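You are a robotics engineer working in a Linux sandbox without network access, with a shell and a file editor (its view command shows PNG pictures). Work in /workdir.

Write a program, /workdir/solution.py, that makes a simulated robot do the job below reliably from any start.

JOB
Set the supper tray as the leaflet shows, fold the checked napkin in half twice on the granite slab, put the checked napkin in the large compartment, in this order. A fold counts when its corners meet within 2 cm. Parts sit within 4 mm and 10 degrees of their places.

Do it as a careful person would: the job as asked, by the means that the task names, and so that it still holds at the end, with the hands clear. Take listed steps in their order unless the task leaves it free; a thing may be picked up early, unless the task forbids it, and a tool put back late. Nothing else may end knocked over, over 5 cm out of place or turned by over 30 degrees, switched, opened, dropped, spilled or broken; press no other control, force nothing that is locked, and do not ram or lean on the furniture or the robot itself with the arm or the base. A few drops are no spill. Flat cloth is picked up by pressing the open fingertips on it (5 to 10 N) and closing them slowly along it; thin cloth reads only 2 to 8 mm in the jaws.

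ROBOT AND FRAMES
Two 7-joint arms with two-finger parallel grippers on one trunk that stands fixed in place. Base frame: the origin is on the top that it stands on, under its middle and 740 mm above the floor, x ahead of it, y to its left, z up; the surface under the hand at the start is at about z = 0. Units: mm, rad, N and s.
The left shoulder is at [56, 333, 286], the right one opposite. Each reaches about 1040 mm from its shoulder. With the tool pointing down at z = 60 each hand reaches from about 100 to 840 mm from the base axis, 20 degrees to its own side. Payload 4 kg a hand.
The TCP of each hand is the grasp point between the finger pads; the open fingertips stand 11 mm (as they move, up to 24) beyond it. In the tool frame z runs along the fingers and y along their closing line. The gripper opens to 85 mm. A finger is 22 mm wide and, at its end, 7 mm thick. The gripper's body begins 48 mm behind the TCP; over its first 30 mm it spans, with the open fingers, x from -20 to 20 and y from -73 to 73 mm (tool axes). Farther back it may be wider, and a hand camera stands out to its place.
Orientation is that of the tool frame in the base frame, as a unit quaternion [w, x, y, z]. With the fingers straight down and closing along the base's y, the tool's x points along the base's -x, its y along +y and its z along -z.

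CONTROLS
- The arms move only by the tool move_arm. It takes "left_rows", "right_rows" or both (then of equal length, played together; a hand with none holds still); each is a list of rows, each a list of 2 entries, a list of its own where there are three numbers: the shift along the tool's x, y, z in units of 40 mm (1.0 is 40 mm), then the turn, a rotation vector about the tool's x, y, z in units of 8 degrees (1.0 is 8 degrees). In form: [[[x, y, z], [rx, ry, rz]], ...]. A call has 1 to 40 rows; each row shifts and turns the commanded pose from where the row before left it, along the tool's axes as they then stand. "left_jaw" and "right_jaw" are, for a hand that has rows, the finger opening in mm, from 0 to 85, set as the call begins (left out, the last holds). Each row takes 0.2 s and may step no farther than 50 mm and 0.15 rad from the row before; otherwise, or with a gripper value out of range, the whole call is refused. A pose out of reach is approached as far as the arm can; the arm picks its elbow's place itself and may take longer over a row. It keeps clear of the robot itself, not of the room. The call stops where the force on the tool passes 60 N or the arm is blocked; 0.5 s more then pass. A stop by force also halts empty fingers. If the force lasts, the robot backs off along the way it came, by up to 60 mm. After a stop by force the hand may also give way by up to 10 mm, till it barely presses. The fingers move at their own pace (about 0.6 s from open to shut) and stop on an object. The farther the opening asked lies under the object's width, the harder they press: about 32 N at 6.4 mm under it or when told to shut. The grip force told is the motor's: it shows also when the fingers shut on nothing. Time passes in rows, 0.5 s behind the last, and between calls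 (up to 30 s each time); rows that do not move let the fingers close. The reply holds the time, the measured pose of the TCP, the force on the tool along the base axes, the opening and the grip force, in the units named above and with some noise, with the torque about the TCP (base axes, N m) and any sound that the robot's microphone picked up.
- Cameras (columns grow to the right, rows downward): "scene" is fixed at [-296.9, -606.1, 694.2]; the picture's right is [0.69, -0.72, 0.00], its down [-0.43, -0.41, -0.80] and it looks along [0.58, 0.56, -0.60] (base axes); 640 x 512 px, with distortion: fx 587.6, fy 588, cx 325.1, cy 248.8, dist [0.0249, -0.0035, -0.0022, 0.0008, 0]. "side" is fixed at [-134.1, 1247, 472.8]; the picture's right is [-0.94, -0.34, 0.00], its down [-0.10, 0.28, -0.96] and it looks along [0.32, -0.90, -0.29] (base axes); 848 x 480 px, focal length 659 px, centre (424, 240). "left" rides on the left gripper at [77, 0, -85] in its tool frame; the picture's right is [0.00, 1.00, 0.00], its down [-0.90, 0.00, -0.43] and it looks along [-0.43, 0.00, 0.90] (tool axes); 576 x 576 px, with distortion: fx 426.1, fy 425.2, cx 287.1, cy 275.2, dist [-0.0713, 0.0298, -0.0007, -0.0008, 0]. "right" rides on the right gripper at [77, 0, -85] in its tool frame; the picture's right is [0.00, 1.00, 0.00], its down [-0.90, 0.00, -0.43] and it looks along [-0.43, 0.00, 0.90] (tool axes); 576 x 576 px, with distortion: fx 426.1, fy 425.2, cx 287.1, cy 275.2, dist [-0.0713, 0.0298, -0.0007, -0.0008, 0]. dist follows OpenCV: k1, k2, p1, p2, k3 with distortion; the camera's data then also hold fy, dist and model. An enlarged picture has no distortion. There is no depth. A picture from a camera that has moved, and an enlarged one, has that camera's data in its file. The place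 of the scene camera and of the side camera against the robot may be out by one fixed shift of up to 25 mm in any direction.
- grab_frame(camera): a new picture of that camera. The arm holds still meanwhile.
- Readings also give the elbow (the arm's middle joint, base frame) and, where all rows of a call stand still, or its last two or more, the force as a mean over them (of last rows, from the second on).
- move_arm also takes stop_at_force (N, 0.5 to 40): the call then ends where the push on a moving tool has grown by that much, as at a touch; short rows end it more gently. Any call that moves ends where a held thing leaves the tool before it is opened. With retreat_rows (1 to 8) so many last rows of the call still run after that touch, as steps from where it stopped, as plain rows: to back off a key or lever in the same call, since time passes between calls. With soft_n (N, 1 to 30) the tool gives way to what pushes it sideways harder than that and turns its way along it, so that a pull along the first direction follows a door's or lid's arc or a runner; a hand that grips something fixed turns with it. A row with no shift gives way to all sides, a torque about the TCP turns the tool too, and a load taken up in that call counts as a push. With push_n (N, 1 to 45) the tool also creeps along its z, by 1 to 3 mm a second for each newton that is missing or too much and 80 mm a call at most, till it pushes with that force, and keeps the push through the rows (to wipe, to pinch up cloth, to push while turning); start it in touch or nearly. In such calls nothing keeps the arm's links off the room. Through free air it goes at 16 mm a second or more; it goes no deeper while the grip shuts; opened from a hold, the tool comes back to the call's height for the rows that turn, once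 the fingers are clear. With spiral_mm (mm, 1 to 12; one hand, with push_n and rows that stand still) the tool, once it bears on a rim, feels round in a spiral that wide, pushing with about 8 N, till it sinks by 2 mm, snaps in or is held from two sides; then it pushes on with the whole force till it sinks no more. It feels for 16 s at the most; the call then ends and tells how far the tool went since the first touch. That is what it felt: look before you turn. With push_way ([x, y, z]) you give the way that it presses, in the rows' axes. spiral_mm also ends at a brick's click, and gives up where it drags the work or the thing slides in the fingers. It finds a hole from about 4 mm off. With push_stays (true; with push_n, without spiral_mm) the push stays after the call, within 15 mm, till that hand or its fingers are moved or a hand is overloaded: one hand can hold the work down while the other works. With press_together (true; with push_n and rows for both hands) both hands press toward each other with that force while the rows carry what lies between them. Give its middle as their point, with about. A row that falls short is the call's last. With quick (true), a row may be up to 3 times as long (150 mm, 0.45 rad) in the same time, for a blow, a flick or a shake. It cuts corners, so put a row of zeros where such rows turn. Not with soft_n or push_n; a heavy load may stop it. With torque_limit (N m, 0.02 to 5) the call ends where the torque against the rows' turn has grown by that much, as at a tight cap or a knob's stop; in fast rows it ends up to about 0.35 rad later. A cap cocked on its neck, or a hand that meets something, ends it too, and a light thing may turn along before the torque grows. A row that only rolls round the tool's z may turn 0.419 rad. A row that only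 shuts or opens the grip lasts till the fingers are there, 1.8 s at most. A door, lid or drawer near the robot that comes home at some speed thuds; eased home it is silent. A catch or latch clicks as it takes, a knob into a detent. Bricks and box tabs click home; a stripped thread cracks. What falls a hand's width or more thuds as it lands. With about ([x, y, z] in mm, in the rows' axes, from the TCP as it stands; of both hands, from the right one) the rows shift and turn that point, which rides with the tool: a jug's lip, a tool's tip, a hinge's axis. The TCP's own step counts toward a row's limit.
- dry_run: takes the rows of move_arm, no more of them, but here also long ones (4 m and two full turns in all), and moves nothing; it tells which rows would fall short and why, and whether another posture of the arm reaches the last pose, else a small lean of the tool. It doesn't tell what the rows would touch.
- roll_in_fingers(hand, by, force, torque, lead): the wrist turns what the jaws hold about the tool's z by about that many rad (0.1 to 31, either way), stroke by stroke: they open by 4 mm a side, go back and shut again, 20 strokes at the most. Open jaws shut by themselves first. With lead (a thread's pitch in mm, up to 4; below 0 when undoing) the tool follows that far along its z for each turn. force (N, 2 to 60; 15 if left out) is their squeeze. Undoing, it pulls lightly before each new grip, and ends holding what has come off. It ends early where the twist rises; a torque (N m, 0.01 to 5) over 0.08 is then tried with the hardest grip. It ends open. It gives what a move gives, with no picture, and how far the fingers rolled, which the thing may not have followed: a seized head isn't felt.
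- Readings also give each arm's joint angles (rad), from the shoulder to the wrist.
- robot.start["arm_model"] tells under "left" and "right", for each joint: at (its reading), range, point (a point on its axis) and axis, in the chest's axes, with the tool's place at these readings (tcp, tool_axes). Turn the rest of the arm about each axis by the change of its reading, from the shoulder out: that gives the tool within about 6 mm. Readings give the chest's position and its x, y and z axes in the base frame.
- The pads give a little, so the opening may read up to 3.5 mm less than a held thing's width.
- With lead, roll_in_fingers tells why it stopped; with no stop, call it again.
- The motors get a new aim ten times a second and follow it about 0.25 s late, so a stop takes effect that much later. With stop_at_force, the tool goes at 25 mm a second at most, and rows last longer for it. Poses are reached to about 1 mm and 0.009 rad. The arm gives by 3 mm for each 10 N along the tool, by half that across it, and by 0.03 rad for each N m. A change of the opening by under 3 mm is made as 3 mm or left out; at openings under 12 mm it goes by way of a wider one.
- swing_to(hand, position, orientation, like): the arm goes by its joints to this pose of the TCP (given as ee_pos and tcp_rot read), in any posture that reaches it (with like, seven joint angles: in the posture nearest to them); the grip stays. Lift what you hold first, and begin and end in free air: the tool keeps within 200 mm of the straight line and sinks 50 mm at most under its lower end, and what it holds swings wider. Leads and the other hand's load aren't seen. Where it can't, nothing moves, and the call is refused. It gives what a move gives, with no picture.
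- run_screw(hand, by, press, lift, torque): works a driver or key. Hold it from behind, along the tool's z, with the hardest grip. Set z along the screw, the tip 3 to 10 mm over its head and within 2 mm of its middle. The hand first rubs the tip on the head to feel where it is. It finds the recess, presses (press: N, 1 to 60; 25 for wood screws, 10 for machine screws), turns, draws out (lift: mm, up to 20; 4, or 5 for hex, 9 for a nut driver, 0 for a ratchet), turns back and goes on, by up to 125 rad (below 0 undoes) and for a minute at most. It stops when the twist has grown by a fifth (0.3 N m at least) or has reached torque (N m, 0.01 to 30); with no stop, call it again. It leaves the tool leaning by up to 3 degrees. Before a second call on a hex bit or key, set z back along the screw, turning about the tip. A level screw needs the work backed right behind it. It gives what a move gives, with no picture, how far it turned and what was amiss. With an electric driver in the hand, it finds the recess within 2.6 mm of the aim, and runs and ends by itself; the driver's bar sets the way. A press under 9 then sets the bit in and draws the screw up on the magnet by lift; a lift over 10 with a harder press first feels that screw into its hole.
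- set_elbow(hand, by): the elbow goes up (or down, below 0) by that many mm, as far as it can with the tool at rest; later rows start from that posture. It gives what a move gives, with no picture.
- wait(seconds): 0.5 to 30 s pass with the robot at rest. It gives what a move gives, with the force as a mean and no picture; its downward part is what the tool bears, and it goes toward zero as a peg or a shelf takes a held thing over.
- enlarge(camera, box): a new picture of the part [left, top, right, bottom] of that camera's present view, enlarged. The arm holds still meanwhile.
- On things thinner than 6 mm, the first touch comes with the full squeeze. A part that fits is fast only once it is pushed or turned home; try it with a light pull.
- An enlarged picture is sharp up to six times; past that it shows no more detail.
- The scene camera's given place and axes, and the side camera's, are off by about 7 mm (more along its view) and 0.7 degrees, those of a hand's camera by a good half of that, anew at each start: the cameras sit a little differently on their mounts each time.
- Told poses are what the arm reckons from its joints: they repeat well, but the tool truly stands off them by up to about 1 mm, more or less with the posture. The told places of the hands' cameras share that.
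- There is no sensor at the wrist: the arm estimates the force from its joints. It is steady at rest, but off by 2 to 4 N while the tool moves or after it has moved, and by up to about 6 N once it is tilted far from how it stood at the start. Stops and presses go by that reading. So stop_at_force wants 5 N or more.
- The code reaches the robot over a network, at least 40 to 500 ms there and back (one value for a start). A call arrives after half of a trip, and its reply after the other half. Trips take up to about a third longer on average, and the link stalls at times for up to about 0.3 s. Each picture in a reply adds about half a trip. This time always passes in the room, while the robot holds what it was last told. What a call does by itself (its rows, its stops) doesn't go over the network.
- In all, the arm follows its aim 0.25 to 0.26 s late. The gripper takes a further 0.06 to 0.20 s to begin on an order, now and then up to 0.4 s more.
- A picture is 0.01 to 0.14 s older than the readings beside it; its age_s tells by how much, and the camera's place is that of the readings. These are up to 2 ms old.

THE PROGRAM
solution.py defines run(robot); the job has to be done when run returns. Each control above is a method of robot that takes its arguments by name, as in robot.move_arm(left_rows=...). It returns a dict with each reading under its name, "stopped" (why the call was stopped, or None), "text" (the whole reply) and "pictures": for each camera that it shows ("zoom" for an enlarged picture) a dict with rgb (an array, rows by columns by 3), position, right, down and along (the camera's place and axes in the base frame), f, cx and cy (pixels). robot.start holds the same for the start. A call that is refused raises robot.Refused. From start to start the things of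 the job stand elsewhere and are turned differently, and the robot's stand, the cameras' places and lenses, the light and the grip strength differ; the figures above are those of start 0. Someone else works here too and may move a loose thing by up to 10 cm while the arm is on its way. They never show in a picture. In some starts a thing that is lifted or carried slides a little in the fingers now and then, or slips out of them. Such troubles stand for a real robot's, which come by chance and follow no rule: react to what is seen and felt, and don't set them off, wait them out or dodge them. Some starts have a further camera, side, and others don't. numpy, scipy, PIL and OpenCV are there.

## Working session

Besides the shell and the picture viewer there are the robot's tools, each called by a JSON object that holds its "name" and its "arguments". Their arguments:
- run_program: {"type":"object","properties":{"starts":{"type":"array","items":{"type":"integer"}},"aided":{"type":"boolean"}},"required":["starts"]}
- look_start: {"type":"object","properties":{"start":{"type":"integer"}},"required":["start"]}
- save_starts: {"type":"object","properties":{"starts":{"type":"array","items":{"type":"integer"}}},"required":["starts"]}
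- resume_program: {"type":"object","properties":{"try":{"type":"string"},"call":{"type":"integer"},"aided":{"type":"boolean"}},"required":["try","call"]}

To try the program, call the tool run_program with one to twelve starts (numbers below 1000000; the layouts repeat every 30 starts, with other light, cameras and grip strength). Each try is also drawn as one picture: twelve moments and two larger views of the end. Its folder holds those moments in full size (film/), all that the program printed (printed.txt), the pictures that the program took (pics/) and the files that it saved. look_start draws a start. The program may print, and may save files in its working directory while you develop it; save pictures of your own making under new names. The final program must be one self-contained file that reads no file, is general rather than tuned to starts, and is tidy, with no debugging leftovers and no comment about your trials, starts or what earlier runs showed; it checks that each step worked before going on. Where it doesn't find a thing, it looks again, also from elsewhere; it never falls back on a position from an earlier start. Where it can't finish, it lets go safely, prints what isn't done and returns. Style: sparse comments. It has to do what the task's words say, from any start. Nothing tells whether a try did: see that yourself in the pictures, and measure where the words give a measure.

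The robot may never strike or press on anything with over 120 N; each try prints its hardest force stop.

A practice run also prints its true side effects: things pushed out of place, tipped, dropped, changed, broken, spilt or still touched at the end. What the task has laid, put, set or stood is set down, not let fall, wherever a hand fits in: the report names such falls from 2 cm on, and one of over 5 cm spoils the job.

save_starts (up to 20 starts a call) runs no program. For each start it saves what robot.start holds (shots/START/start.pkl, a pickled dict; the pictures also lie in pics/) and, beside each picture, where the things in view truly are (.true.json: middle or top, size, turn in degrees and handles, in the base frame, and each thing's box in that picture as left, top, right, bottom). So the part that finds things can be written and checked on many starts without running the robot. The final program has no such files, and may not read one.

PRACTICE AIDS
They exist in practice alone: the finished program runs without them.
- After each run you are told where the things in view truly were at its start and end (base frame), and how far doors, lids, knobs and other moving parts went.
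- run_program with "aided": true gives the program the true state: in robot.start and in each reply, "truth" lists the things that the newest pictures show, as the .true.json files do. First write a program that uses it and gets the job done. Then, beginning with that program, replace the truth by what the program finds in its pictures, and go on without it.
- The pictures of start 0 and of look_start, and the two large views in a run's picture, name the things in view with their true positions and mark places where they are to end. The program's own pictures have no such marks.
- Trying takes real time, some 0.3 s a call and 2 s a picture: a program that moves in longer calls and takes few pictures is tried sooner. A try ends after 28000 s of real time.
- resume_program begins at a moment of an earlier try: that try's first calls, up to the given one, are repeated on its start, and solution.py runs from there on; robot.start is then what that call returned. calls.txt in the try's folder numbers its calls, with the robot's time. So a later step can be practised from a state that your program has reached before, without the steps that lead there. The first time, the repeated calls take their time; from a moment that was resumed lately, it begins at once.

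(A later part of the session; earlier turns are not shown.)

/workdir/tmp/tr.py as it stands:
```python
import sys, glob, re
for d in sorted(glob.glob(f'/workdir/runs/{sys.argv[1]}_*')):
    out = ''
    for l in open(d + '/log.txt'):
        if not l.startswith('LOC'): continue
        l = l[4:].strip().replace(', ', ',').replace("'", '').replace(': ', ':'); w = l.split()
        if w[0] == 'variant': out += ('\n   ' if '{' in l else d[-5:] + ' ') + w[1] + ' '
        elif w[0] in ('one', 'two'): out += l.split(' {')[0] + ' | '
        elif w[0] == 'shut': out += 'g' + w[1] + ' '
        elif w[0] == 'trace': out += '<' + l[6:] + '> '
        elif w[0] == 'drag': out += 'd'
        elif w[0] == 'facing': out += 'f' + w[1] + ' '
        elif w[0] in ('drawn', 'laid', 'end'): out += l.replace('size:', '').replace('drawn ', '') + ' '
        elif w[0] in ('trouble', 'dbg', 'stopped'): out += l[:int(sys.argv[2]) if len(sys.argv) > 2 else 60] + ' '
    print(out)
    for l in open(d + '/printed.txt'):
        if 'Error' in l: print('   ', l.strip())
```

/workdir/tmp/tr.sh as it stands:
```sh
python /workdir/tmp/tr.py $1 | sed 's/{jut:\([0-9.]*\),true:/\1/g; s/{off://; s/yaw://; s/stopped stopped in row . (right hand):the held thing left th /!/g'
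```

{"name": "run_program", "arguments": {"starts": [16560,16592,16628,16661,16693,16729,16761,16777,16801,16845,16878,16907], "aided": true}}

```text
start 16560: the program ran to its end; ended at 181 s after 86 calls; force stops 0; side effects: supper napkin is still touched; picture: runs/066_start16560/film.png
truly, at the start (base frame, mm): soup cup middle [277.0, 378.0, 34.0], turned -109.0 degrees; soup cup cover middle [344.0, 318.0, 17.0], turned -93.0 degrees; salt pot middle [447.0, 454.0, 27.0], turned 125.0 degrees; pepper pot middle [530.0, 531.0, 27.0], turned -140.0 degrees; relish dish middle [460.0, 334.0, 16.0], turned -91.0 degrees; beech soup spoon middle [193.0, 418.0, 7.0], turned -59.0 degrees; checked napkin middle [371.0, -241.0, 8.0], its own corners [[209.0, -69.0, 9.0], [202.0, -392.0, 9.0], [525.0, -406.0, 9.0], [532.0, -82.0, 9.0]], 100% lying open; granite slab top [371.0, -240.0, 8.0], turned -91.0 degrees; large compartment top [301.0, 161.0, 6.0], turned -91.0 degrees; supper tray middle [357.0, 130.0, 9.0], turned -91.0 degrees; leaflet middle [646.0, 176.0, 133.0], turned -91.0 degrees
truly, at the end (base frame, mm): soup cup middle [277.0, 378.0, 34.0], turned -109.0 degrees; soup cup cover middle [344.0, 318.0, 17.0], turned -93.0 degrees; salt pot middle [447.0, 454.0, 27.0], turned 125.0 degrees; pepper pot middle [530.0, 531.0, 27.0], turned -140.0 degrees; relish dish middle [460.0, 334.0, 16.0], turned -91.0 degrees; beech soup spoon middle [193.0, 418.0, 7.0], turned -59.0 degrees; checked napkin middle [305.0, 296.0, 189.0], its own corners [[373.0, 289.0, 275.0], [372.0, 287.0, 271.0], [371.0, 271.0, 270.0], [369.0, 269.0, 260.0]], 10% lying open; granite slab top [371.0, -240.0, 8.0], turned -91.0 degrees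; large compartment top [301.0, 161.0, 6.0], turned -91.0 degrees; supper tray middle [357.0, 130.0, 9.0], turned -91.0 degrees; leaflet middle [646.0, 176.0, 133.0], turned -91.0 degrees; empanada middle [340.0, 626.0, 23.0], turned -97.0 degrees; empanada middle [258.0, 627.0, 23.0], turned -86.0 degrees; walnut board middle [340.0, 626.0, 6.0], turned -91.0 degrees; empanada middle [422.0, 624.0, 23.0], turned -88.0 degrees
truly, parts that move: white pizza box inner wall turns from 90 (shut) to 0 (open) degrees: 0 at the start, 0 to 0 on the way, 0 at the end

start 16592: the program ran to its end; ended at 196 s after 89 calls; force stops 0; side effects: supper napkin is still touched; picture: runs/066_start16592/film.png
truly, at the start (base frame, mm): soup cup middle [270.0, 428.0, 34.0], turned -118.0 degrees; soup cup cover middle [388.0, 401.0, 17.0], turned -88.0 degrees; salt pot middle [488.0, 572.0, 27.0], turned 119.0 degrees; pepper pot middle [584.0, 579.0, 27.0], turned -162.0 degrees; relish dish middle [500.0, 486.0, 16.0], turned -52.0 degrees; beech soup spoon middle [170.0, 454.0, 7.0], turned -52.0 degrees; checked napkin middle [371.0, -170.0, 8.0], its own corners [[209.0, 2.0, 9.0], [202.0, -322.0, 9.0], [525.0, -335.0, 9.0], [532.0, -12.0, 9.0]], 100% lying open; granite slab top [371.0, -169.0, 8.0], turned -91.0 degrees; large compartment top [301.0, 232.0, 6.0], turned -91.0 degrees; supper tray middle [357.0, 201.0, 9.0], turned -91.0 degrees; empanada middle [422.0, 695.0, 23.0], turned -88.0 degrees; leaflet middle [646.0, 247.0, 133.0], turned -91.0 degrees; empanada middle [340.0, 696.0, 23.0], turned -97.0 degrees; walnut board middle [340.0, 696.0, 6.0], turned -91.0 degrees; empanada middle [258.0, 698.0, 23.0], turned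 -86.0 degrees
truly, at the end (base frame, mm): soup cup middle [270.0, 428.0, 34.0], turned -118.0 degrees; soup cup cover middle [388.0, 401.0, 17.0], turned -88.0 degrees; salt pot middle [488.0, 572.0, 27.0], turned 119.0 degrees; pepper pot middle [584.0, 579.0, 27.0], turned -162.0 degrees; relish dish middle [500.0, 486.0, 16.0], turned -52.0 degrees; beech soup spoon middle [170.0, 454.0, 7.0], turned -52.0 degrees; checked napkin middle [315.0, 360.0, 184.0], its own corners [[338.0, 305.0, 229.0], [323.0, 308.0, 227.0], [307.0, 302.0, 218.0], [289.0, 335.0, 193.0]], 10% lying open; granite slab top [371.0, -169.0, 8.0], turned -91.0 degrees; large compartment top [301.0, 232.0, 6.0], turned -91.0 degrees; supper tray middle [357.0, 201.0, 9.0], turned -91.0 degrees; leaflet middle [646.0, 247.0, 133.0], turned -91.0 degrees; empanada middle [258.0, 698.0, 23.0], turned -86.0 degrees; empanada middle [340.0, 696.0, 23.0], turned -97.0 degrees; walnut board middle [340.0, 696.0, 6.0], turned -91.0 degrees; empanada middle [422.0, 695.0, 23.0], turned -88.0 degrees

start 16628: the program ran to its end; ended at 215 s after 94 calls; force stops 0; side effects: supper napkin is still touched; picture: runs/066_start16628/film.png
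truly, at the start (base frame, mm): soup cup middle [174.0, 412.0, 34.0], turned -91.0 degrees; soup cup cover middle [348.0, 394.0, 17.0], turned -99.0 degrees; salt pot middle [452.0, 499.0, 27.0], turned -144.0 degrees; pepper pot middle [536.0, 554.0, 27.0], turned -92.0 degrees; relish dish middle [460.0, 404.0, 16.0], turned -91.0 degrees; beech soup spoon middle [333.0, 525.0, 7.0], turned -67.0 degrees; checked napkin middle [371.0, -170.0, 8.0], its own corners [[209.0, 2.0, 9.0], [202.0, -322.0, 9.0], [525.0, -335.0, 9.0], [532.0, -12.0, 9.0]], 100% lying open; granite slab top [371.0, -169.0, 8.0], turned -91.0 degrees; large compartment top [301.0, 232.0, 6.0], turned -91.0 degrees; supper tray middle [357.0, 201.0, 9.0], turned -91.0 degrees; leaflet middle [646.0, 247.0, 133.0], turned -91.0 degrees; empanada middle [422.0, 695.0, 23.0], turned -88.0 degrees; empanada middle [340.0, 696.0, 23.0], turned -97.0 degrees; walnut board middle [340.0, 696.0, 6.0], turned -91.0 degrees; empanada middle [258.0, 698.0, 23.0], turned -86.0 degrees
truly, at the end (base frame, mm): soup cup middle [174.0, 412.0, 34.0], turned -91.0 degrees; soup cup cover middle [348.0, 394.0, 17.0], turned -99.0 degrees; salt pot middle [452.0, 499.0, 27.0], turned -144.0 degrees; pepper pot middle [536.0, 554.0, 27.0], turned -92.0 degrees; relish dish middle [460.0, 404.0, 16.0], turned -91.0 degrees; beech soup spoon middle [333.0, 525.0, 7.0], turned -67.0 degrees; checked napkin middle [308.0, 365.0, 196.0], its own corners [[368.0, 328.0, 274.0], [363.0, 332.0, 277.0], [362.0, 331.0, 275.0], [330.0, 316.0, 254.0]], 10% lying open; granite slab top [371.0, -169.0, 8.0], turned -91.0 degrees; large compartment top [301.0, 232.0, 6.0], turned -91.0 degrees; supper tray middle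 [357.0, 201.0, 9.0], turned -91.0 degrees; leaflet middle [646.0, 247.0, 133.0], turned -91.0 degrees; empanada middle [340.0, 696.0, 23.0], turned -97.0 degrees; empanada middle [258.0, 698.0, 23.0], turned -86.0 degrees; walnut board middle [340.0, 696.0, 6.0], turned -91.0 degrees; empanada middle [422.0, 695.0, 23.0], turned -88.0 degrees

start 16661: the program ran to its end; ended at 194 s after 85 calls; force stops 0; side effects: supper napkin is still touched; picture: runs/066_start16661/film.png
truly, at the start (base frame, mm): soup cup middle [253.0, 339.0, 34.0], turned -119.0 degrees; soup cup cover middle [339.0, 319.0, 17.0], turned -109.0 degrees; salt pot middle [505.0, 434.0, 27.0], turned -8.0 degrees; pepper pot middle [489.0, 507.0, 27.0], turned -145.0 degrees; relish dish middle [418.0, 375.0, 16.0], turned -66.0 degrees; beech soup spoon middle [153.0, 444.0, 7.0], turned -118.0 degrees; checked napkin middle [371.0, -241.0, 8.0], its own corners [[209.0, -69.0, 9.0], [202.0, -392.0, 9.0], [525.0, -406.0, 9.0], [532.0, -82.0, 9.0]], 100% lying open; granite slab top [371.0, -240.0, 8.0], turned -91.0 degrees; large compartment top [301.0, 161.0, 6.0], turned -91.0 degrees; leaflet middle [646.0, 176.0, 133.0], turned -91.0 degrees; empanada middle [422.0, 624.0, 23.0], turned -88.0 degrees; supper tray middle [357.0, 130.0, 9.0], turned -91.0 degrees; empanada middle [340.0, 626.0, 23.0], turned -97.0 degrees; walnut board middle [340.0, 626.0, 6.0], turned -91.0 degrees; empanada middle [258.0, 627.0, 23.0], turned -86.0 degrees
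truly, at the end (base frame, mm): soup cup middle [253.0, 339.0, 34.0], turned -119.0 degrees; soup cup cover middle [339.0, 319.0, 17.0], turned -109.0 degrees; salt pot middle [505.0, 434.0, 27.0], turned -8.0 degrees; pepper pot middle [489.0, 507.0, 27.0], turned -145.0 degrees; relish dish middle [418.0, 375.0, 16.0], turned -66.0 degrees; beech soup spoon middle [153.0, 444.0, 7.0], turned -118.0 degrees; checked napkin middle [313.0, 295.0, 194.0], its own corners [[363.0, 363.0, 244.0], [369.0, 346.0, 231.0], [375.0, 336.0, 242.0], [380.0, 316.0, 240.0]], 8% lying open; granite slab top [371.0, -240.0, 8.0], turned -91.0 degrees; large compartment top [301.0, 161.0, 6.0], turned -91.0 degrees; supper tray middle [357.0, 130.0, 9.0], turned -91.0 degrees; leaflet middle [646.0, 176.0, 133.0], turned -91.0 degrees; empanada middle [258.0, 627.0, 23.0], turned -86.0 degrees; empanada middle [340.0, 626.0, 23.0], turned -97.0 degrees; walnut board middle [340.0, 626.0, 6.0], turned -91.0 degrees; empanada middle [422.0, 624.0, 23.0], turned -88.0 degrees

start 16693: the program ran to its end; ended at 242 s after 116 calls; force stops 0; side effects: supper napkin is still touched; picture: runs/066_start16693/film.png
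truly, at the start (base frame, mm): soup cup middle [270.0, 349.0, 34.0], turned -82.0 degrees; soup cup cover middle [416.0, 380.0, 17.0], turned -92.0 degrees; salt pot middle [472.0, 497.0, 27.0], turned 49.0 degrees; pepper pot middle [510.0, 434.0, 27.0], turned -59.0 degrees; relish dish middle [536.0, 542.0, 16.0], turned -54.0 degrees; beech soup spoon middle [328.0, 483.0, 7.0], turned -88.0 degrees; checked napkin middle [407.0, -205.0, 8.0], its own corners [[244.0, -33.0, 9.0], [237.0, -357.0, 9.0], [560.0, -370.0, 9.0], [567.0, -47.0, 9.0]], 100% lying open; granite slab top [406.0, -205.0, 8.0], turned -91.0 degrees; large compartment top [336.0, 197.0, 6.0], turned -91.0 degrees; empanada middle [457.0, 660.0, 23.0], turned -88.0 degrees; empanada middle [375.0, 661.0, 23.0], turned -97.0 degrees; supper tray middle [392.0, 166.0, 9.0], turned -91.0 degrees; walnut board middle [375.0, 661.0, 6.0], turned -91.0 degrees; empanada middle [293.0, 662.0, 23.0], turned -86.0 degrees; leaflet middle [682.0, 233.0, 133.0], turned -91.0 degrees; white pizza box inner wall middle [387.0, 799.0, 2.0], turned to 0.0 degrees (shut 90.0, open 0.0)
truly, at the end (base frame, mm): soup cup middle [270.0, 349.0, 34.0], turned -82.0 degrees; soup cup cover middle [416.0, 380.0, 17.0], turned -92.0 degrees; salt pot middle [472.0, 497.0, 27.0], turned 49.0 degrees; pepper pot middle [510.0, 434.0, 27.0], turned -59.0 degrees; relish dish middle [536.0, 542.0, 16.0], turned -54.0 degrees; beech soup spoon middle [328.0, 483.0, 7.0], turned -88.0 degrees; checked napkin middle [339.0, 332.0, 186.0], its own corners [[412.0, 317.0, 268.0], [406.0, 315.0, 270.0], [401.0, 316.0, 270.0], [392.0, 316.0, 266.0]], 10% lying open; granite slab top [406.0, -205.0, 8.0], turned -91.0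 degrees; large compartment top [336.0, 197.0, 6.0], turned -91.0 degrees; supper tray middle [392.0, 166.0, 9.0], turned -91.0 degrees; leaflet middle [682.0, 233.0, 133.0], turned -91.0 degrees; empanada middle [375.0, 661.0, 23.0], turned -97.0 degrees; empanada middle [293.0, 662.0, 23.0], turned -86.0 degrees; walnut board middle [375.0, 661.0, 6.0], turned -91.0 degrees; empanada middle [457.0, 660.0, 23.0], turned -88.0 degrees
truly, parts that move: white pizza box inner wall turns from 90 (shut) to 0 (open) degrees: 0 at the start, 0 to 0 on the way, 0 at the end

start 16729: the program ran to its end; ended at 191 s after 94 calls; force stops 0; side effects: supper napkin is still touched; picture: runs/066_start16729/film.png
truly, at the start (base frame, mm): soup cup middle [265.0, 306.0, 34.0], turned -99.0 degrees; soup cup cover middle [392.0, 340.0, 17.0], turned -91.0 degrees; salt pot middle [441.0, 474.0, 27.0], turned -101.0 degrees; pepper pot middle [472.0, 413.0, 27.0], turned -62.0 degrees; relish dish middle [568.0, 502.0, 16.0], turned -129.0 degrees; beech soup spoon middle [224.0, 389.0, 7.0], turned -76.0 degrees; checked napkin middle [371.0, -241.0, 8.0], its own corners [[209.0, -69.0, 9.0], [202.0, -392.0, 9.0], [525.0, -406.0, 9.0], [532.0, -82.0, 9.0]], 100% lying open; granite slab top [371.0, -240.0, 8.0], turned -91.0 degrees; large compartment top [301.0, 161.0, 6.0], turned -91.0 degrees; supper tray middle [357.0, 130.0, 9.0], turned -91.0 degrees; leaflet middle [646.0, 176.0, 133.0], turned -92.0 degrees
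truly, at the end (base frame, mm): soup cup middle [265.0, 306.0, 34.0], turned -99.0 degrees; soup cup cover middle [392.0, 340.0, 17.0], turned -91.0 degrees; salt pot middle [441.0, 474.0, 27.0], turned -101.0 degrees; pepper pot middle [472.0, 413.0, 27.0], turned -62.0 degrees; relish dish middle [568.0, 502.0, 16.0], turned -129.0 degrees; beech soup spoon middle [224.0, 389.0, 7.0], turned -76.0 degrees; checked napkin middle [309.0, 295.0, 191.0], its own corners [[385.0, 285.0, 273.0], [375.0, 284.0, 275.0], [376.0, 276.0, 273.0], [371.0, 267.0, 264.0]], 8% lying open; granite slab top [371.0, -240.0, 8.0], turned -91.0 degrees; large compartment top [301.0, 161.0, 6.0], turned -91.0 degrees; supper tray middle [357.0, 130.0, 9.0], turned -91.0 degrees; leaflet middle [646.0, 176.0, 133.0], turned -92.0 degrees; empanada middle [340.0, 626.0, 23.0], turned -97.0 degrees; empanada middle [258.0, 627.0, 23.0], turned -86.0 degrees; walnut board middle [340.0, 626.0, 6.0], turned -91.0 degrees; empanada middle [422.0, 624.0, 23.0], turned -88.0 degrees

start 16761: the program ran to its end; ended at 205 s after 86 calls; force stops 0; side effects: supper napkin is still touched; picture: runs/066_start16761/film.png
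truly, at the start (base frame, mm): soup cup middle [158.0, 250.0, 34.0], turned -109.0 degrees; soup cup cover middle [325.0, 347.0, 17.0], turned -109.0 degrees; salt pot middle [472.0, 477.0, 27.0], turned 56.0 degrees; pepper pot middle [553.0, 477.0, 27.0], turned -88.0 degrees; relish dish middle [489.0, 398.0, 16.0], turned 42.0 degrees; beech soup spoon middle [310.0, 445.0, 7.0], turned -118.0 degrees; checked napkin middle [371.0, -241.0, 8.0], its own corners [[209.0, -69.0, 9.0], [202.0, -392.0, 9.0], [525.0, -406.0, 9.0], [532.0, -82.0, 9.0]], 100% lying open; granite slab top [371.0, -240.0, 8.0], turned -91.0 degrees; large compartment top [301.0, 161.0, 6.0], turned -91.0 degrees; leaflet middle [646.0, 176.0, 133.0], turned -91.0 degrees; supper tray middle [357.0, 130.0, 9.0], turned -91.0 degrees; empanada middle [422.0, 624.0, 23.0], turned -88.0 degrees; empanada middle [340.0, 626.0, 23.0], turned -97.0 degrees; walnut board middle [340.0, 626.0, 6.0], turned -91.0 degrees
truly, at the end (base frame, mm): soup cup middle [158.0, 250.0, 34.0], turned -109.0 degrees; soup cup cover middle [325.0, 347.0, 17.0], turned -109.0 degrees; salt pot middle [472.0, 477.0, 27.0], turned 56.0 degrees; pepper pot middle [553.0, 477.0, 27.0], turned -88.0 degrees; relish dish middle [489.0, 398.0, 16.0], turned 42.0 degrees; beech soup spoon middle [310.0, 445.0, 7.0], turned -118.0 degrees; checked napkin middle [309.0, 291.0, 174.0], its own corners [[381.0, 282.0, 281.0], [374.0, 283.0, 283.0], [363.0, 263.0, 257.0], [379.0, 271.0, 40.0]], 11% lying open; granite slab top [371.0, -240.0, 8.0], turned -91.0 degrees; large compartment top [301.0, 161.0, 6.0], turned -91.0 degrees; supper tray middle [357.0, 130.0, 9.0], turned -91.0 degrees; leaflet middle [646.0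, 176.0, 133.0], turned -91.0 degrees; empanada middle [340.0, 626.0, 23.0], turned -97.0 degrees; empanada middle [258.0, 627.0, 23.0], turned -86.0 degrees; walnut board middle [340.0, 626.0, 6.0], turned -91.0 degrees; empanada middle [422.0, 624.0, 23.0], turned -88.0 degrees
truly, parts that move: white pizza box left front ear turns from 90 (shut) to 0 (open) degrees: -0 at the start, -0 to -0 on the way, -0 at the end

start 16777: the program ran to its end; ended at 191 s after 89 calls; force stops 0; side effects: supper napkin is still touched; picture: runs/066_start16777/film.png
truly, at the start (base frame, mm): soup cup middle [195.0, 393.0, 34.0], turned -91.0 degrees; soup cup cover middle [359.0, 448.0, 17.0], turned -61.0 degrees; salt pot middle [471.0, 526.0, 27.0], turned -104.0 degrees; pepper pot middle [545.0, 609.0, 27.0], turned -119.0 degrees; relish dish middle [511.0, 457.0, 16.0], turned -95.0 degrees; beech soup spoon middle [264.0, 553.0, 7.0], turned -97.0 degrees; checked napkin middle [407.0, -135.0, 8.0], its own corners [[244.0, 37.0, 9.0], [237.0, -286.0, 9.0], [560.0, -300.0, 9.0], [567.0, 24.0, 9.0]], 100% lying open; granite slab top [406.0, -134.0, 8.0], turned -91.0 degrees; large compartment top [336.0, 267.0, 6.0], turned -91.0 degrees; empanada middle [375.0, 732.0, 23.0], turned -97.0 degrees; empanada middle [457.0, 730.0, 23.0], turned -88.0 degrees; supper tray middle [392.0, 236.0, 9.0], turned -91.0 degrees; walnut board middle [375.0, 732.0, 6.0], turned -91.0 degrees; empanada middle [293.0, 733.0, 23.0], turned -86.0 degrees; leaflet middle [682.0, 282.0, 133.0], turned -91.0 degrees
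truly, at the end (base frame, mm): soup cup middle [195.0, 393.0, 34.0], turned -91.0 degrees; soup cup cover middle [359.0, 448.0, 17.0], turned -61.0 degrees; salt pot middle [471.0, 526.0, 27.0], turned -104.0 degrees; pepper pot middle [545.0, 609.0, 27.0], turned -119.0 degrees; relish dish middle [511.0, 457.0, 16.0], turned -95.0 degrees; beech soup spoon middle [264.0, 553.0, 7.0], turned -97.0 degrees; checked napkin middle [345.0, 406.0, 186.0], its own corners [[378.0, 353.0, 252.0], [379.0, 356.0, 248.0], [370.0, 352.0, 253.0], [363.0, 352.0, 246.0]], 12% lying open; granite slab top [406.0, -134.0, 8.0], turned -91.0 degrees; large compartment top [336.0, 267.0, 6.0], turned -91.0 degrees; supper tray middle [392.0, 236.0, 9.0], turned -91.0 degrees; leaflet middle [682.0, 282.0, 133.0], turned -91.0 degrees; empanada middle [375.0, 732.0, 23.0], turned -97.0 degrees; empanada middle [293.0, 733.0, 23.0], turned -86.0 degrees; walnut board middle [375.0, 732.0, 6.0], turned -91.0 degrees; empanada middle [457.0, 730.0, 23.0], turned -88.0 degrees

start 16801: the program ran to its end; ended at 191 s after 86 calls; force stops 0; side effects: supper napkin is still touched; picture: runs/066_start16801/film.png
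truly, at the start (base frame, mm): soup cup middle [119.0, -215.0, 34.0], turned -61.0 degrees; soup cup cover middle [304.0, -238.0, 17.0], turned -103.0 degrees; salt pot middle [503.0, -54.0, 27.0], turned 155.0 degrees; pepper pot middle [505.0, -152.0, 27.0], turned -71.0 degrees; relish dish middle [434.0, -202.0, 16.0], turned -82.0 degrees; beech soup spoon middle [233.0, -122.0, 7.0], turned -121.0 degrees; checked napkin middle [371.0, -806.0, 8.0], its own corners [[209.0, -634.0, 9.0], [202.0, -958.0, 9.0], [525.0, -972.0, 9.0], [532.0, -648.0, 9.0]], 100% lying open; granite slab top [371.0, -806.0, 8.0], turned -91.0 degrees; large compartment top [301.0, -404.0, 6.0], turned -91.0 degrees; supper tray middle [357.0, -435.0, 9.0], turned -91.0 degrees; empanada middle [422.0, 59.0, 23.0], turned -88.0 degrees; leaflet middle [646.0, -390.0, 133.0], turned -91.0 degrees; empanada middle [340.0, 60.0, 23.0], turned -97.0 degrees; walnut board middle [340.0, 60.0, 6.0], turned -91.0 degrees; white pizza box right front ear middle [468.0, 249.0, 2.0], turned to -0.0 degrees (shut 90.0, open 0.0); empanada middle [258.0, 61.0, 23.0], turned -86.0 degrees
truly, at the end (base frame, mm): soup cup middle [119.0, -215.0, 34.0], turned -61.0 degrees; soup cup cover middle [304.0, -238.0, 17.0], turned -103.0 degrees; salt pot middle [503.0, -54.0, 27.0], turned 155.0 degrees; pepper pot middle [505.0, -152.0, 27.0], turned -71.0 degrees; relish dish middle [434.0, -202.0, 16.0], turned -82.0 degrees; beech soup spoon middle [233.0, -122.0, 7.0], turned -121.0 degrees; checked napkin middle [308.0, -275.0, 198.0], its own corners [[230.0, -283.0, 276.0], [235.0, -279.0, 275.0], [232.0, -258.0, 275.0], [237.0, -281.0, 269.0]], 8% lying open; granite slab top [371.0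, -806.0, 8.0], turned -91.0 degrees; large compartment top [301.0, -404.0, 6.0], turned -91.0 degrees; supper tray middle [357.0, -435.0, 9.0], turned -91.0 degrees; leaflet middle [646.0, -390.0, 133.0], turned -91.0 degrees; empanada middle [340.0, 60.0, 23.0], turned -97.0 degrees; empanada middle [258.0, 61.0, 23.0], turned -86.0 degrees; walnut board middle [340.0, 60.0, 6.0], turned -91.0 degrees; empanada middle [422.0, 59.0, 23.0], turned -88.0 degrees
truly, parts that move: white pizza box right front ear turns from 90 (shut) to 0 (open) degrees: -0 at the start, -0 to -0 on the way, -0 at the end; white pizza box lid flap turns from 90 (shut) to 0 (open) degrees: 0 at the start, 0 to 0 on the way, 0 at the end; white pizza box left lid wing turns from 90 (shut) to 0 (open) degrees: 0 at the start, 0 to 0 on the way, 0 at the end; white pizza box lid turns from 90 (shut) to 0 (open) degrees: 0 at the start, 0 to 0 on the way, 0 at the end; white pizza box left back ear turns from 90 (shut) to 0 (open) degrees: 0 at the start, 0 to 0 on the way, 0 at the end; white pizza box right lid wing turns from 90 (shut) to 0 (open) degrees: 0 at the start, 0 to 0 on the way, 0 at the end

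start 16845: the program ran to its end; ended at 195 s after 92 calls; force stops 0; side effects: supper napkin is still touched; picture: runs/066_start16845/film.png
truly, at the start (base frame, mm): soup cup middle [212.0, 354.0, 34.0], turned -113.0 degrees; soup cup cover middle [351.0, 317.0, 17.0], turned -88.0 degrees; salt pot middle [479.0, 436.0, 27.0], turned 11.0 degrees; pepper pot middle [508.0, 508.0, 27.0], turned -35.0 degrees; relish dish middle [418.0, 386.0, 16.0], turned -73.0 degrees; beech soup spoon middle [293.0, 458.0, 7.0], turned -82.0 degrees; checked napkin middle [371.0, -241.0, 8.0], its own corners [[209.0, -69.0, 9.0], [202.0, -392.0, 9.0], [525.0, -406.0, 9.0], [532.0, -82.0, 9.0]], 100% lying open; granite slab top [371.0, -240.0, 8.0], turned -91.0 degrees; large compartment top [301.0, 161.0, 6.0], turned -91.0 degrees; leaflet middle [646.0, 176.0, 133.0], turned -91.0 degrees; empanada middle [422.0, 624.0, 23.0], turned -88.0 degrees; supper tray middle [357.0, 130.0, 9.0], turned -91.0 degrees; empanada middle [340.0, 626.0, 23.0], turned -97.0 degrees; walnut board middle [340.0, 626.0, 6.0], turned -91.0 degrees; empanada middle [258.0, 627.0, 23.0], turned -86.0 degrees
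truly, at the end (base frame, mm): soup cup middle [212.0, 354.0, 34.0], turned -113.0 degrees; soup cup cover middle [351.0, 317.0, 17.0], turned -88.0 degrees; salt pot middle [479.0, 436.0, 27.0], turned 11.0 degrees; pepper pot middle [508.0, 508.0, 27.0], turned -35.0 degrees; relish dish middle [418.0, 386.0, 16.0], turned -73.0 degrees; beech soup spoon middle [293.0, 458.0, 7.0], turned -82.0 degrees; checked napkin middle [303.0, 293.0, 193.0], its own corners [[375.0, 302.0, 279.0], [366.0, 273.0, 272.0], [366.0, 266.0, 270.0], [365.0, 266.0, 264.0]], 9% lying open; granite slab top [371.0, -240.0, 8.0], turned -91.0 degrees; large compartment top [301.0, 161.0, 6.0], turned -91.0 degrees; supper tray middle [357.0, 130.0, 9.0], turned -91.0 degrees; leaflet middle [646.0, 176.0, 133.0], turned -91.0 degrees; empanada middle [340.0, 626.0, 23.0], turned -97.0 degrees; empanada middle [258.0, 627.0, 23.0], turned -86.0 degrees; walnut board middle [340.0, 626.0, 6.0], turned -91.0 degrees; empanada middle [422.0, 624.0, 23.0], turned -88.0 degrees

start 16878: the program ran to its end; ended at 222 s after 107 calls; force stops 0; side effects: supper napkin is still touched; picture: runs/066_start16878/film.png
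truly, at the start (base frame, mm): soup cup middle [207.0, 328.0, 34.0], turned -82.0 degrees; soup cup cover middle [355.0, 345.0, 17.0], turned -91.0 degrees; salt pot middle [494.0, 542.0, 27.0], turned 135.0 degrees; pepper pot middle [522.0, 461.0, 27.0], turned -80.0 degrees; relish dish middle [453.0, 375.0, 16.0], turned -82.0 degrees; beech soup spoon middle [167.0, 442.0, 7.0], turned -54.0 degrees; checked napkin middle [371.0, -241.0, 8.0], its own corners [[209.0, -69.0, 9.0], [202.0, -392.0, 9.0], [525.0, -406.0, 9.0], [532.0, -82.0, 9.0]], 100% lying open; granite slab top [371.0, -240.0, 8.0], turned -91.0 degrees; large compartment top [301.0, 161.0, 6.0], turned -91.0 degrees; empanada middle [422.0, 624.0, 23.0], turned -88.0 degrees; supper tray middle [357.0, 130.0, 9.0], turned -91.0 degrees; empanada middle [340.0, 626.0, 23.0], turned -97.0 degrees; walnut board middle [340.0, 626.0, 6.0], turned -91.0 degrees; leaflet middle [646.0, 176.0, 133.0], turned -91.0 degrees; empanada middle [258.0, 627.0, 23.0], turned -86.0 degrees; white pizza box inner wall middle [352.0, 764.0, 2.0], turned to 0.0 degrees (shut 90.0, open 0.0)
truly, at the end (base frame, mm): soup cup middle [207.0, 328.0, 34.0], turned -82.0 degrees; soup cup cover middle [355.0, 345.0, 17.0], turned -91.0 degrees; salt pot middle [494.0, 542.0, 27.0], turned 135.0 degrees; pepper pot middle [522.0, 461.0, 27.0], turned -80.0 degrees; relish dish middle [453.0, 375.0, 16.0], turned -82.0 degrees; beech soup spoon middle [167.0, 442.0, 7.0], turned -54.0 degrees; checked napkin middle [302.0, 300.0, 198.0], its own corners [[381.0, 287.0, 280.0], [366.0, 273.0, 254.0], [367.0, 277.0, 247.0], [361.0, 281.0, 240.0]], 10% lying open; granite slab top [371.0, -240.0, 8.0], turned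 -91.0 degrees; large compartment top [301.0, 161.0, 6.0], turned -91.0 degrees; supper tray middle [357.0, 130.0, 9.0], turned -91.0 degrees; leaflet middle [646.0, 176.0, 133.0], turned -91.0 degrees; empanada middle [340.0, 626.0, 23.0], turned -97.0 degrees; empanada middle [258.0, 627.0, 23.0], turned -86.0 degrees; walnut board middle [340.0, 626.0, 6.0], turned -91.0 degrees; empanada middle [422.0, 624.0, 23.0], turned -88.0 degrees
truly, parts that move: white pizza box inner wall turns from 90 (shut) to 0 (open) degrees: 0 at the start, 0 to 0 on the way, 0 at the end

start 16907: the program ran to its end; ended at 241 s after 96 calls; force stops 0; side effects: supper napkin is still touched; picture: runs/066_start16907/film.png
truly, at the start (base frame, mm): soup cup middle [207.0, 451.0, 34.0], turned -71.0 degrees; soup cup cover middle [358.0, 411.0, 17.0], turned -105.0 degrees; salt pot middle [522.0, 486.0, 27.0], turned -59.0 degrees; pepper pot middle [457.0, 512.0, 27.0], turned 115.0 degrees; relish dish middle [511.0, 577.0, 16.0], turned -92.0 degrees; beech soup spoon middle [325.0, 449.0, 7.0], turned -61.0 degrees; checked napkin middle [371.0, -170.0, 8.0], its own corners [[209.0, 2.0, 9.0], [202.0, -322.0, 9.0], [525.0, -335.0, 9.0], [532.0, -12.0, 9.0]], 100% lying open; granite slab top [371.0, -169.0, 8.0], turned -91.0 degrees; large compartment top [301.0, 232.0, 6.0], turned -91.0 degrees; supper tray middle [357.0, 201.0, 9.0], turned -91.0 degrees; empanada middle [422.0, 695.0, 23.0], turned -88.0 degrees; empanada middle [340.0, 696.0, 23.0], turned -97.0 degrees; walnut board middle [340.0, 696.0, 6.0], turned -91.0 degrees; empanada middle [258.0, 698.0, 23.0], turned -86.0 degrees; leaflet middle [646.0, 247.0, 133.0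], turned -91.0 degrees
truly, at the end (base frame, mm): soup cup middle [207.0, 451.0, 34.0], turned -71.0 degrees; soup cup cover middle [358.0, 411.0, 17.0], turned -105.0 degrees; salt pot middle [522.0, 486.0, 27.0], turned -59.0 degrees; pepper pot middle [457.0, 512.0, 27.0], turned 115.0 degrees; relish dish middle [511.0, 577.0, 16.0], turned -92.0 degrees; beech soup spoon middle [325.0, 449.0, 7.0], turned -61.0 degrees; checked napkin middle [313.0, 366.0, 198.0], its own corners [[384.0, 413.0, 258.0], [380.0, 405.0, 257.0], [385.0, 392.0, 248.0], [383.0, 370.0, 244.0]], 8% lying open; granite slab top [371.0, -169.0, 8.0], turned -91.0 degrees; large compartment top [301.0, 232.0, 6.0], turned -91.0 degrees; supper tray middle [357.0, 201.0, 9.0], turned -91.0 degrees; leaflet middle [646.0, 247.0, 133.0], turned -91.0 degrees; empanada middle [258.0, 698.0, 23.0], turned -86.0 degrees; empanada middle [340.0, 696.0, 23.0], turned -97.0 degrees; walnut board middle [340.0, 696.0, 6.0], turned -91.0 degrees; empanada middle [422.0, 695.0, 23.0], turned -88.0 degrees
```

```bash
cd /workdir; bash tmp/tr.sh 066 | sed 's/g[0-9.]* one.*two/two/' | cut -c1-230; for s in 16560 16592 16628 16661 16801; do echo $s; grep TRC runs/066_start$s/log.txt | tail -13 | tr -d ' ' | sed 's/TRC//;s/tip/ /;s/\]\[\[/]  [/;s/\],\[/] [/g'; done
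```

```text
16560 0 two [-4,-3] [0,-7] [-9,-6] sp 11 t31 | 
   {} [4,2] [1,6] [10,4] sp 11 t30 {jut:12.1} f-91 g3.2 <0/3/3/10 1/4/4/9 3/4/8/22 3/3/6/13 6/6/8/15> 
16592 2 two [5,7] [3,-1] [-1,2] sp 9 t33 | 
   {short:18} [-6,-7] [-3,1] [1,-3] sp 9 t30 {jut:11.2} f-91 g2.9 <6/4/2/5 5/8/8/64 7/10/14/52 5/11/17/59 9/10/21/48> 
16628 8 two [0,5] [-1,5] [-8,5] sp 9 t33 | 
   {jut:16,deep:4} [-1,-5] [1,-5] [7,-5] sp 9 t33 {jut:14.6} f-90 g2.9 <2/0/8/10 1/0/8/14 4/3/10/24 3/2/10/26 2/1/6/32> 
16661 11 two [-2,6] [3,6] [-3,7] sp 8 t31 | 
   {short:18,jut:14,deep:6,L:2} [2,-6] [-2,-6] [4,-7] sp 8 t31 {jut:13.4} f-91 g3.1 <1/2/5/8 8/10/25/18 4/5/27/22 12/8/26/23 13/8/26/28> 
16693 13 two [3,1] [1,4] [-3,13] sp 13 t35 | 
   {} ![-4,-4] [-2,-9] [1,-17] sp 17 t35 {jut:13.1} f-91 g3.1 <3/3/9/12 3/4/10/11 4/4/10/11 4/4/12/12 3/2/8/11> 
16729 19 two [0,5] [-1,3] [-7,4] sp 8 t32 | 
   {short:18} [-1,-6] [1,-3] [6,-5] sp 8 t33 {jut:12.5} f-91 g2.9 <1/1/7/7 1/0/7/7 2/1/11/15 1/1/9/16 4/3/12/16> 
16761 21 two [0,5] [0,5] [-6,8] sp 10 t33 | 
   {jut:16,deep:4} [-1,-6] [-1,-6] [5,-9] sp 10 t33 {jut:15.1} f-91 g2.7 <13/18/17/69 14/17/17/120 17/17/19/191 15/19/17/226 13/26/13/231> 
16777 7 two [-3,5] [7,5] [1,5] sp 10 t28 | 
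   {short:18,jut:14,deep:6,L:2} [4,-4] [-6,-4] [0,-4] sp 10 t28 {jut:14.3} f-90 g2.8 <2/5/6/6 4/6/7/9 2/5/5/4 6/6/8/9 5/4/3/12> 
16801 1 two [0,4] [1,-4] [-2,2] sp 8 t37 | 
   {} [-1,-3] [-1,5] [1,-1] sp 8 t33 {jut:12.5} f-91 g2.7 <2/6/4/7 1/6/3/6 2/5/13/6 2/6/18/7 2/4/23/7> 
16845 15 two [2,1] [-3,-4] [-9,-2] sp 11 t37 | 
   {short:18} [-2,-2] [3,2] [10,0] sp 12 t32 {jut:13.2} f-91 g3.3 <3/1/3/9 4/2/4/9 2/2/23/10 2/2/25/8 5/5/33/9> 
16878 18 two [0,-3] [-5,-6] [-11,0] sp 11 t33 | 
   {jut:16,deep:4} [0,3] [5,6] [11,-1] sp 12 t32 {jut:15.5} f-91 g10.6 [-6,-8] [-5,-8] [7,-16] sp 17 t31 {jut:16.0} f-91 g3.3 <7/3/30/10 7/4/34/11 5/3/37/12 6/3/39/11 6/3/33/11> 
16907 17 two [2,3] [2,-4] [-2,3] sp 8 t34 | 
   {short:18,jut:14,deep:6,L:2} [-3,-4] [-2,2] [2,-4] sp 7 t28 {jut:12.8} f-91 g3.2 <4/3/3/8 5/6/17/20 7/7/24/27 11/9/25/26 9/8/17/36> 
16560
before [5,0,17]  [10,65,11] [13,69,9] [14,63,11] [4,67,9]]
risen [-16,1,28]  [9,65,14] [12,68,14] [12,63,17] [3,66,9]]
pushed [-37,-1,26]  [-6,65,23] [-3,68,23] [-3,65,25] [-10,66,13]]
shut [-37,-1,26]  [16,64,7] [19,67,8] [18,64,9] [14,65,-2]]
lift0 [-42,0,43]  [15,64,9] [18,67,10] [15,64,13] [11,66,1]]
lift1 [-46,0,60]  [9,65,13] [11,68,14] [9,66,17] [9,66,3]]
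lift2 [-59,0,77]  [10,64,14] [13,67,15] [8,65,18] [8,66,5]]
lift3 [-72,0,95]  [7,65,14] [11,68,16] [6,65,19] [8,66,6]]
lift4 [-94,0,120]  [5,65,15] [8,67,16] [2,65,19] [6,66,6]]
lift5 [-115,0,145]  [-1,65,17] [5,68,18] [-6,65,20] [21,63,6]]
lift6 [-135,0,190]  [0,66,17] [2,68,18] [-7,66,20] [15,65,8]]
lift7 [-135,0,255]  [3,65,15] [9,68,16] [0,66,19] [16,64,6]]
lift8 [-727,-104,252]  [7,65,19] [20,65,18] [6,65,22] [24,62,8]]
16592
before [4,-1,17]  [9,100,10] [6,108,10] [3,107,12] [2,104,9]]
risen [-16,0,27]  [9,100,10] [6,107,10] [3,107,12] [2,104,9]]
pushed [-36,-1,26]  [4,95,14] [3,101,13] [-1,103,13] [-1,98,9]]
shut [-37,0,26]  [33,91,-5] [34,98,-7] [29,101,-8] [31,95,-13]]
lift0 [-40,0,43]  [31,92,-3] [33,98,-5] [30,100,-8] [31,95,-14]]
lift1 [-47,0,60]  [34,90,-4] [39,94,-9] [34,97,-8] [34,95,-14]]
lift2 [-58,-1,77]  [39,86,-5] [45,89,-11] [40,92,-8] [42,89,-15]]
lift3 [-73,0,96]  [47,75,-11] [55,71,-20] [47,81,-11] [28,23,-65]]
lift4 [-94,1,120]  [54,59,-16] [61,52,-26] [55,65,-15] [32,13,-62]]
lift5 [-114,-1,145]  [54,50,-23] [61,37,-29] [53,58,-26] [33,8,-61]]
lift6 [-135,-1,190]  [52,59,-24] [59,44,-26] [49,69,-24] [34,7,-60]]
lift7 [-135,0,255]  [52,56,-25] [61,45,-25] [50,68,-25] [34,5,-60]]
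lift8 [-725,-88,254]  [54,33,-27] [61,17,-35] [56,46,-26] [30,-2,-61]]
16628
before [8,0,17]  [19,74,10] [17,74,9] [18,79,10] [11,74,8]]
risen [-17,0,27]  [17,68,9] [16,68,8] [16,73,8] [10,70,8]]
pushed [-20,0,27]  [16,67,12] [15,67,9] [16,72,11] [9,68,8]]
shut [-20,0,27]  [26,70,8] [27,68,6] [24,79,7] [22,69,0]]
lift0 [-33,0,43]  [30,67,10] [30,66,9] [30,75,7] [26,67,2]]
lift1 [-46,0,60]  [26,68,15] [26,67,14] [28,75,12] [28,66,3]]
lift2 [-60,0,78]  [22,68,18] [22,67,17] [24,76,16] [26,65,6]]
lift3 [-72,0,94]  [13,70,21] [13,69,20] [14,79,19] [19,68,9]]
lift4 [-93,0,120]  [9,70,22] [9,69,21] [9,79,20] [18,68,10]]
lift5 [-115,0,146]  [4,71,23] [12,69,22] [5,80,21] [29,62,11]]
lift6 [-136,0,190]  [4,71,23] [10,69,21] [5,80,20] [30,62,10]]
lift7 [-134,0,256]  [4,71,23] [10,69,22] [5,80,21] [31,61,11]]
lift8 [-728,-101,256]  [36,56,20] [37,56,19] [40,62,18] [50,30,2]]
16661
before [5,0,17]  [7,106,11] [11,106,9] [8,112,11] [5,105,9]]
risen [-15,1,27]  [8,104,11] [12,104,10] [7,111,11] [6,103,9]]
pushed [-23,0,27]  [8,103,11] [11,104,10] [7,111,11] [6,102,9]]
shut [-23,0,27]  [29,103,-10] [32,103,-10] [27,111,-11] [28,98,-13]]
lift0 [-37,0,37]  [34,103,-3] [37,103,-1] [34,110,-3] [35,97,-5]]
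lift1 [-50,0,51]  [24,107,4] [26,108,7] [24,113,6] [26,100,3]]
lift2 [-66,0,65]  [-38,96,-18] [-31,101,-7] [-57,85,-27] [-15,98,-7]]
lift3 [-79,0,79]  [-50,81,-31] [-45,89,-18] [-65,68,-37] [-30,90,-16]]
lift4 [-100,0,108]  [-56,62,-39] [-55,72,-24] [-65,43,-44] [-40,77,-22]]
lift5 [-120,0,135]  [-67,56,-28] [-62,61,-20] [-78,36,-31] [-45,69,-21]]
lift6 [-140,0,190]  [-62,58,-31] [-56,71,-17] [-78,47,-22] [-39,77,-18]]
lift7 [-140,0,255]  [-62,61,-28] [-54,74,-15] [-79,52,-19] [-37,79,-17]]
lift8 [-727,-89,254]  [-59,67,-24] [-49,79,-10] [-75,57,-12] [-28,86,-14]]
16801
before [6,-1,17]  [11,61,10] [12,69,9] [10,64,11] [9,63,8]]
risen [-16,1,26]  [8,60,14] [11,68,12] [8,64,15] [8,62,9]]
pushed [-37,-1,26]  [1,60,20] [4,68,19] [0,64,22] [1,59,14]]
shut [-36,-1,26]  [25,59,6] [28,67,5] [22,64,11] [27,57,-1]]
lift0 [-41,0,42]  [21,62,12] [24,69,10] [17,66,16] [22,61,5]]
lift1 [-46,-1,61]  [17,62,16] [19,70,15] [13,66,18] [18,62,8]]
lift2 [-60,0,78]  [14,62,17] [16,70,17] [10,67,19] [17,62,10]]
lift3 [-72,1,95]  [8,63,20] [11,70,20] [4,67,21] [13,62,13]]
lift4 [-93,1,121]  [7,63,20] [12,70,20] [2,67,21] [11,62,14]]
lift5 [-115,-1,145]  [3,63,21] [8,70,21] [-7,67,22] [7,63,15]]
lift6 [-136,1,190]  [3,64,22] [7,71,22] [-10,67,23] [7,64,15]]
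lift7 [-134,0,255]  [3,64,22] [7,70,22] [-13,66,23] [7,63,15]]
lift8 [-114,445,253]  [63,-6,21] [68,-12,23] [67,15,22] [60,-11,16]]
```

```bash
cd /workdir; for d in runs/066_*; do echo $d $(grep 'TRC before' $d/log.txt | tail -1| tr -d ' ' | sed 's/TRC//;s/tip/ /;s/\]\[\[/]  [/;s/\],\[/] [/g'); done; cat tmp/u2.py; cat tmp/tagm.py
```

```text
runs/066_start16560 before [5,0,17] [10,65,11] [13,69,9] [14,63,11] [4,67,9]]
runs/066_start16592 before [4,-1,17] [9,100,10] [6,108,10] [3,107,12] [2,104,9]]
runs/066_start16628 before [8,0,17] [19,74,10] [17,74,9] [18,79,10] [11,74,8]]
runs/066_start16661 before [5,0,17] [7,106,11] [11,106,9] [8,112,11] [5,105,9]]
runs/066_start16693 before [6,0,17] [14,62,10] [12,57,9] [10,66,17] [9,49,8]]
runs/066_start16729 before [5,1,18] [15,73,10] [13,76,10] [14,79,10] [8,74,9]]
runs/066_start16761 before [8,0,17] [18,67,8] [18,67,7] [17,73,9] [12,64,7]]
runs/066_start16777 before [8,0,17] [3,68,11] [13,68,9] [7,72,12] [7,68,9]]
runs/066_start16801 before [6,-1,17] [11,61,10] [12,69,9] [10,64,11] [9,63,8]]
runs/066_start16845 before [6,0,18] [20,66,10] [15,70,9] [18,68,12] [8,68,8]]
runs/066_start16878 before [9,0,18] [24,61,5] [23,61,4] [18,69,8] [11,53,7]]
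runs/066_start16907 before [6,1,18] [8,103,10] [7,109,9] [5,107,11] [3,103,9]]
from off import *
def views(d):
    V=[]
    with open(d+'/views.pkl','rb') as f:
        while True:
            try: V.append(pickle.load(f))
            except EOFError: break
    return V,[p for p in pics(d) if p.endswith(('left.png','right.png'))]
def load(d,i,T,V,P):
    H=[h for h in T.hands if h.side==V[i]['side']][0]; H.mount,H.wood=V[i]['mount'],V[i]['wood']; p,r=V[i]['pose']
    x,y,z,w=S.Rotation.from_matrix(r).as_quat(); H.readings[H.side+'_ee_pos']=p; H.readings[H.side+'_tcp_rot']=[w,x,y,z]; H.readings[H.side+'_finger_gap']=V[i]['gap']
    return H,view(P[i],H)
if __name__=='__main__':
  for d in sorted(glob.glob('/workdir/runs/05[89]_*')):
    n=int(d.split('start')[1]); T=table(n); V,P=views(d); N=S.Napkin(T); out=[]
    for i in range(3,min(8,len(V))):
        if V[i]['tag']!='flat': break
        N.hand,N.view=load(d,i,T,V,P); t=V[i]['truth']['checked napkin']; N.outline=S.see_napkin(N.view,S.at(t['centre'],9.5))
        if i==3:
            front=T.slab[1]<-550; N.inward=S.way(V[i]['tray'][2]+(0 if front else 90)); N.rim=N.centre-193*N.inward; N.aside=S.way(89 if front else -1); true=S.way(-1 if front else 89); rim=S.at(T.slab,0)-193*true
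        N.see_rim(32 if i==3 else 6); C=np.array(t['own_corners']); c,o=N.corner(-N.inward,-N.aside),N.corner(-N.inward,N.aside)
        tc,to=(min(C,key=lambda k:S.norm((k-x)[:2])) for x in (c,o))
        out.append('rim %.1f %.1f° c %s %s j %.0f/%.0f'%((N.rim-rim)@true,S.heading(N.inward)-S.heading(true),(c-tc)[:2].round().astype(int),(o-to)[:2].round().astype(int),(rim-tc)@true,(rim-to)@true))
    print(n,n%30,' | '.join(out))
import sys,glob,pickle,cv2,numpy as np; sys.path.insert(0,'/workdir/tmp'); from mont import mont
run,cols,size=sys.argv[1],int(sys.argv[2]),int(sys.argv[3]); tags=sys.argv[4].split(','); only=sys.argv[5:]; ims=[];lb=[]
for d in sorted(glob.glob('/workdir/runs/%s_*'%run),key=lambda d:int(d.split('start')[1])):
    if only and not any(d.endswith(o) for o in only): continue
    V=[]
    with open(d+'/views.pkl','rb') as f:
        while True:
            try: V.append(pickle.load(f))
            except EOFError: break
    P=[p for p in sorted(glob.glob(d+'/pics/*.png'),key=lambda p:int(p.split('/')[-1].split('_')[0])) if '/000_' not in p]; Hd=[p for p in P if p.endswith(('left.png','right.png'))]; Z=[p for p in P if p.endswith('zoom.png')]
    for t in tags:
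        fs=[Z[int(t[1:])]] if t[0]=='#' and int(t[1:])<len(Z) else Z if t=='zoom' else [p for p,v in zip(Hd,V) if v['tag']==t]
        for p in fs:
            im=cv2.imread(p); h,w=im.shape[:2]; im=im[:,(w-h)//2:(w+h)//2] if w>h else im[:440,68:508] if t not in('shut','held','lift','c-shut') else im
            ims.append(cv2.resize(im,(size,size),interpolation=cv2.INTER_AREA)); lb.append(d.split('start')[1]+' '+t)
mont(ims,'/workdir/tmp/m1.png',cols,1,lb)
```

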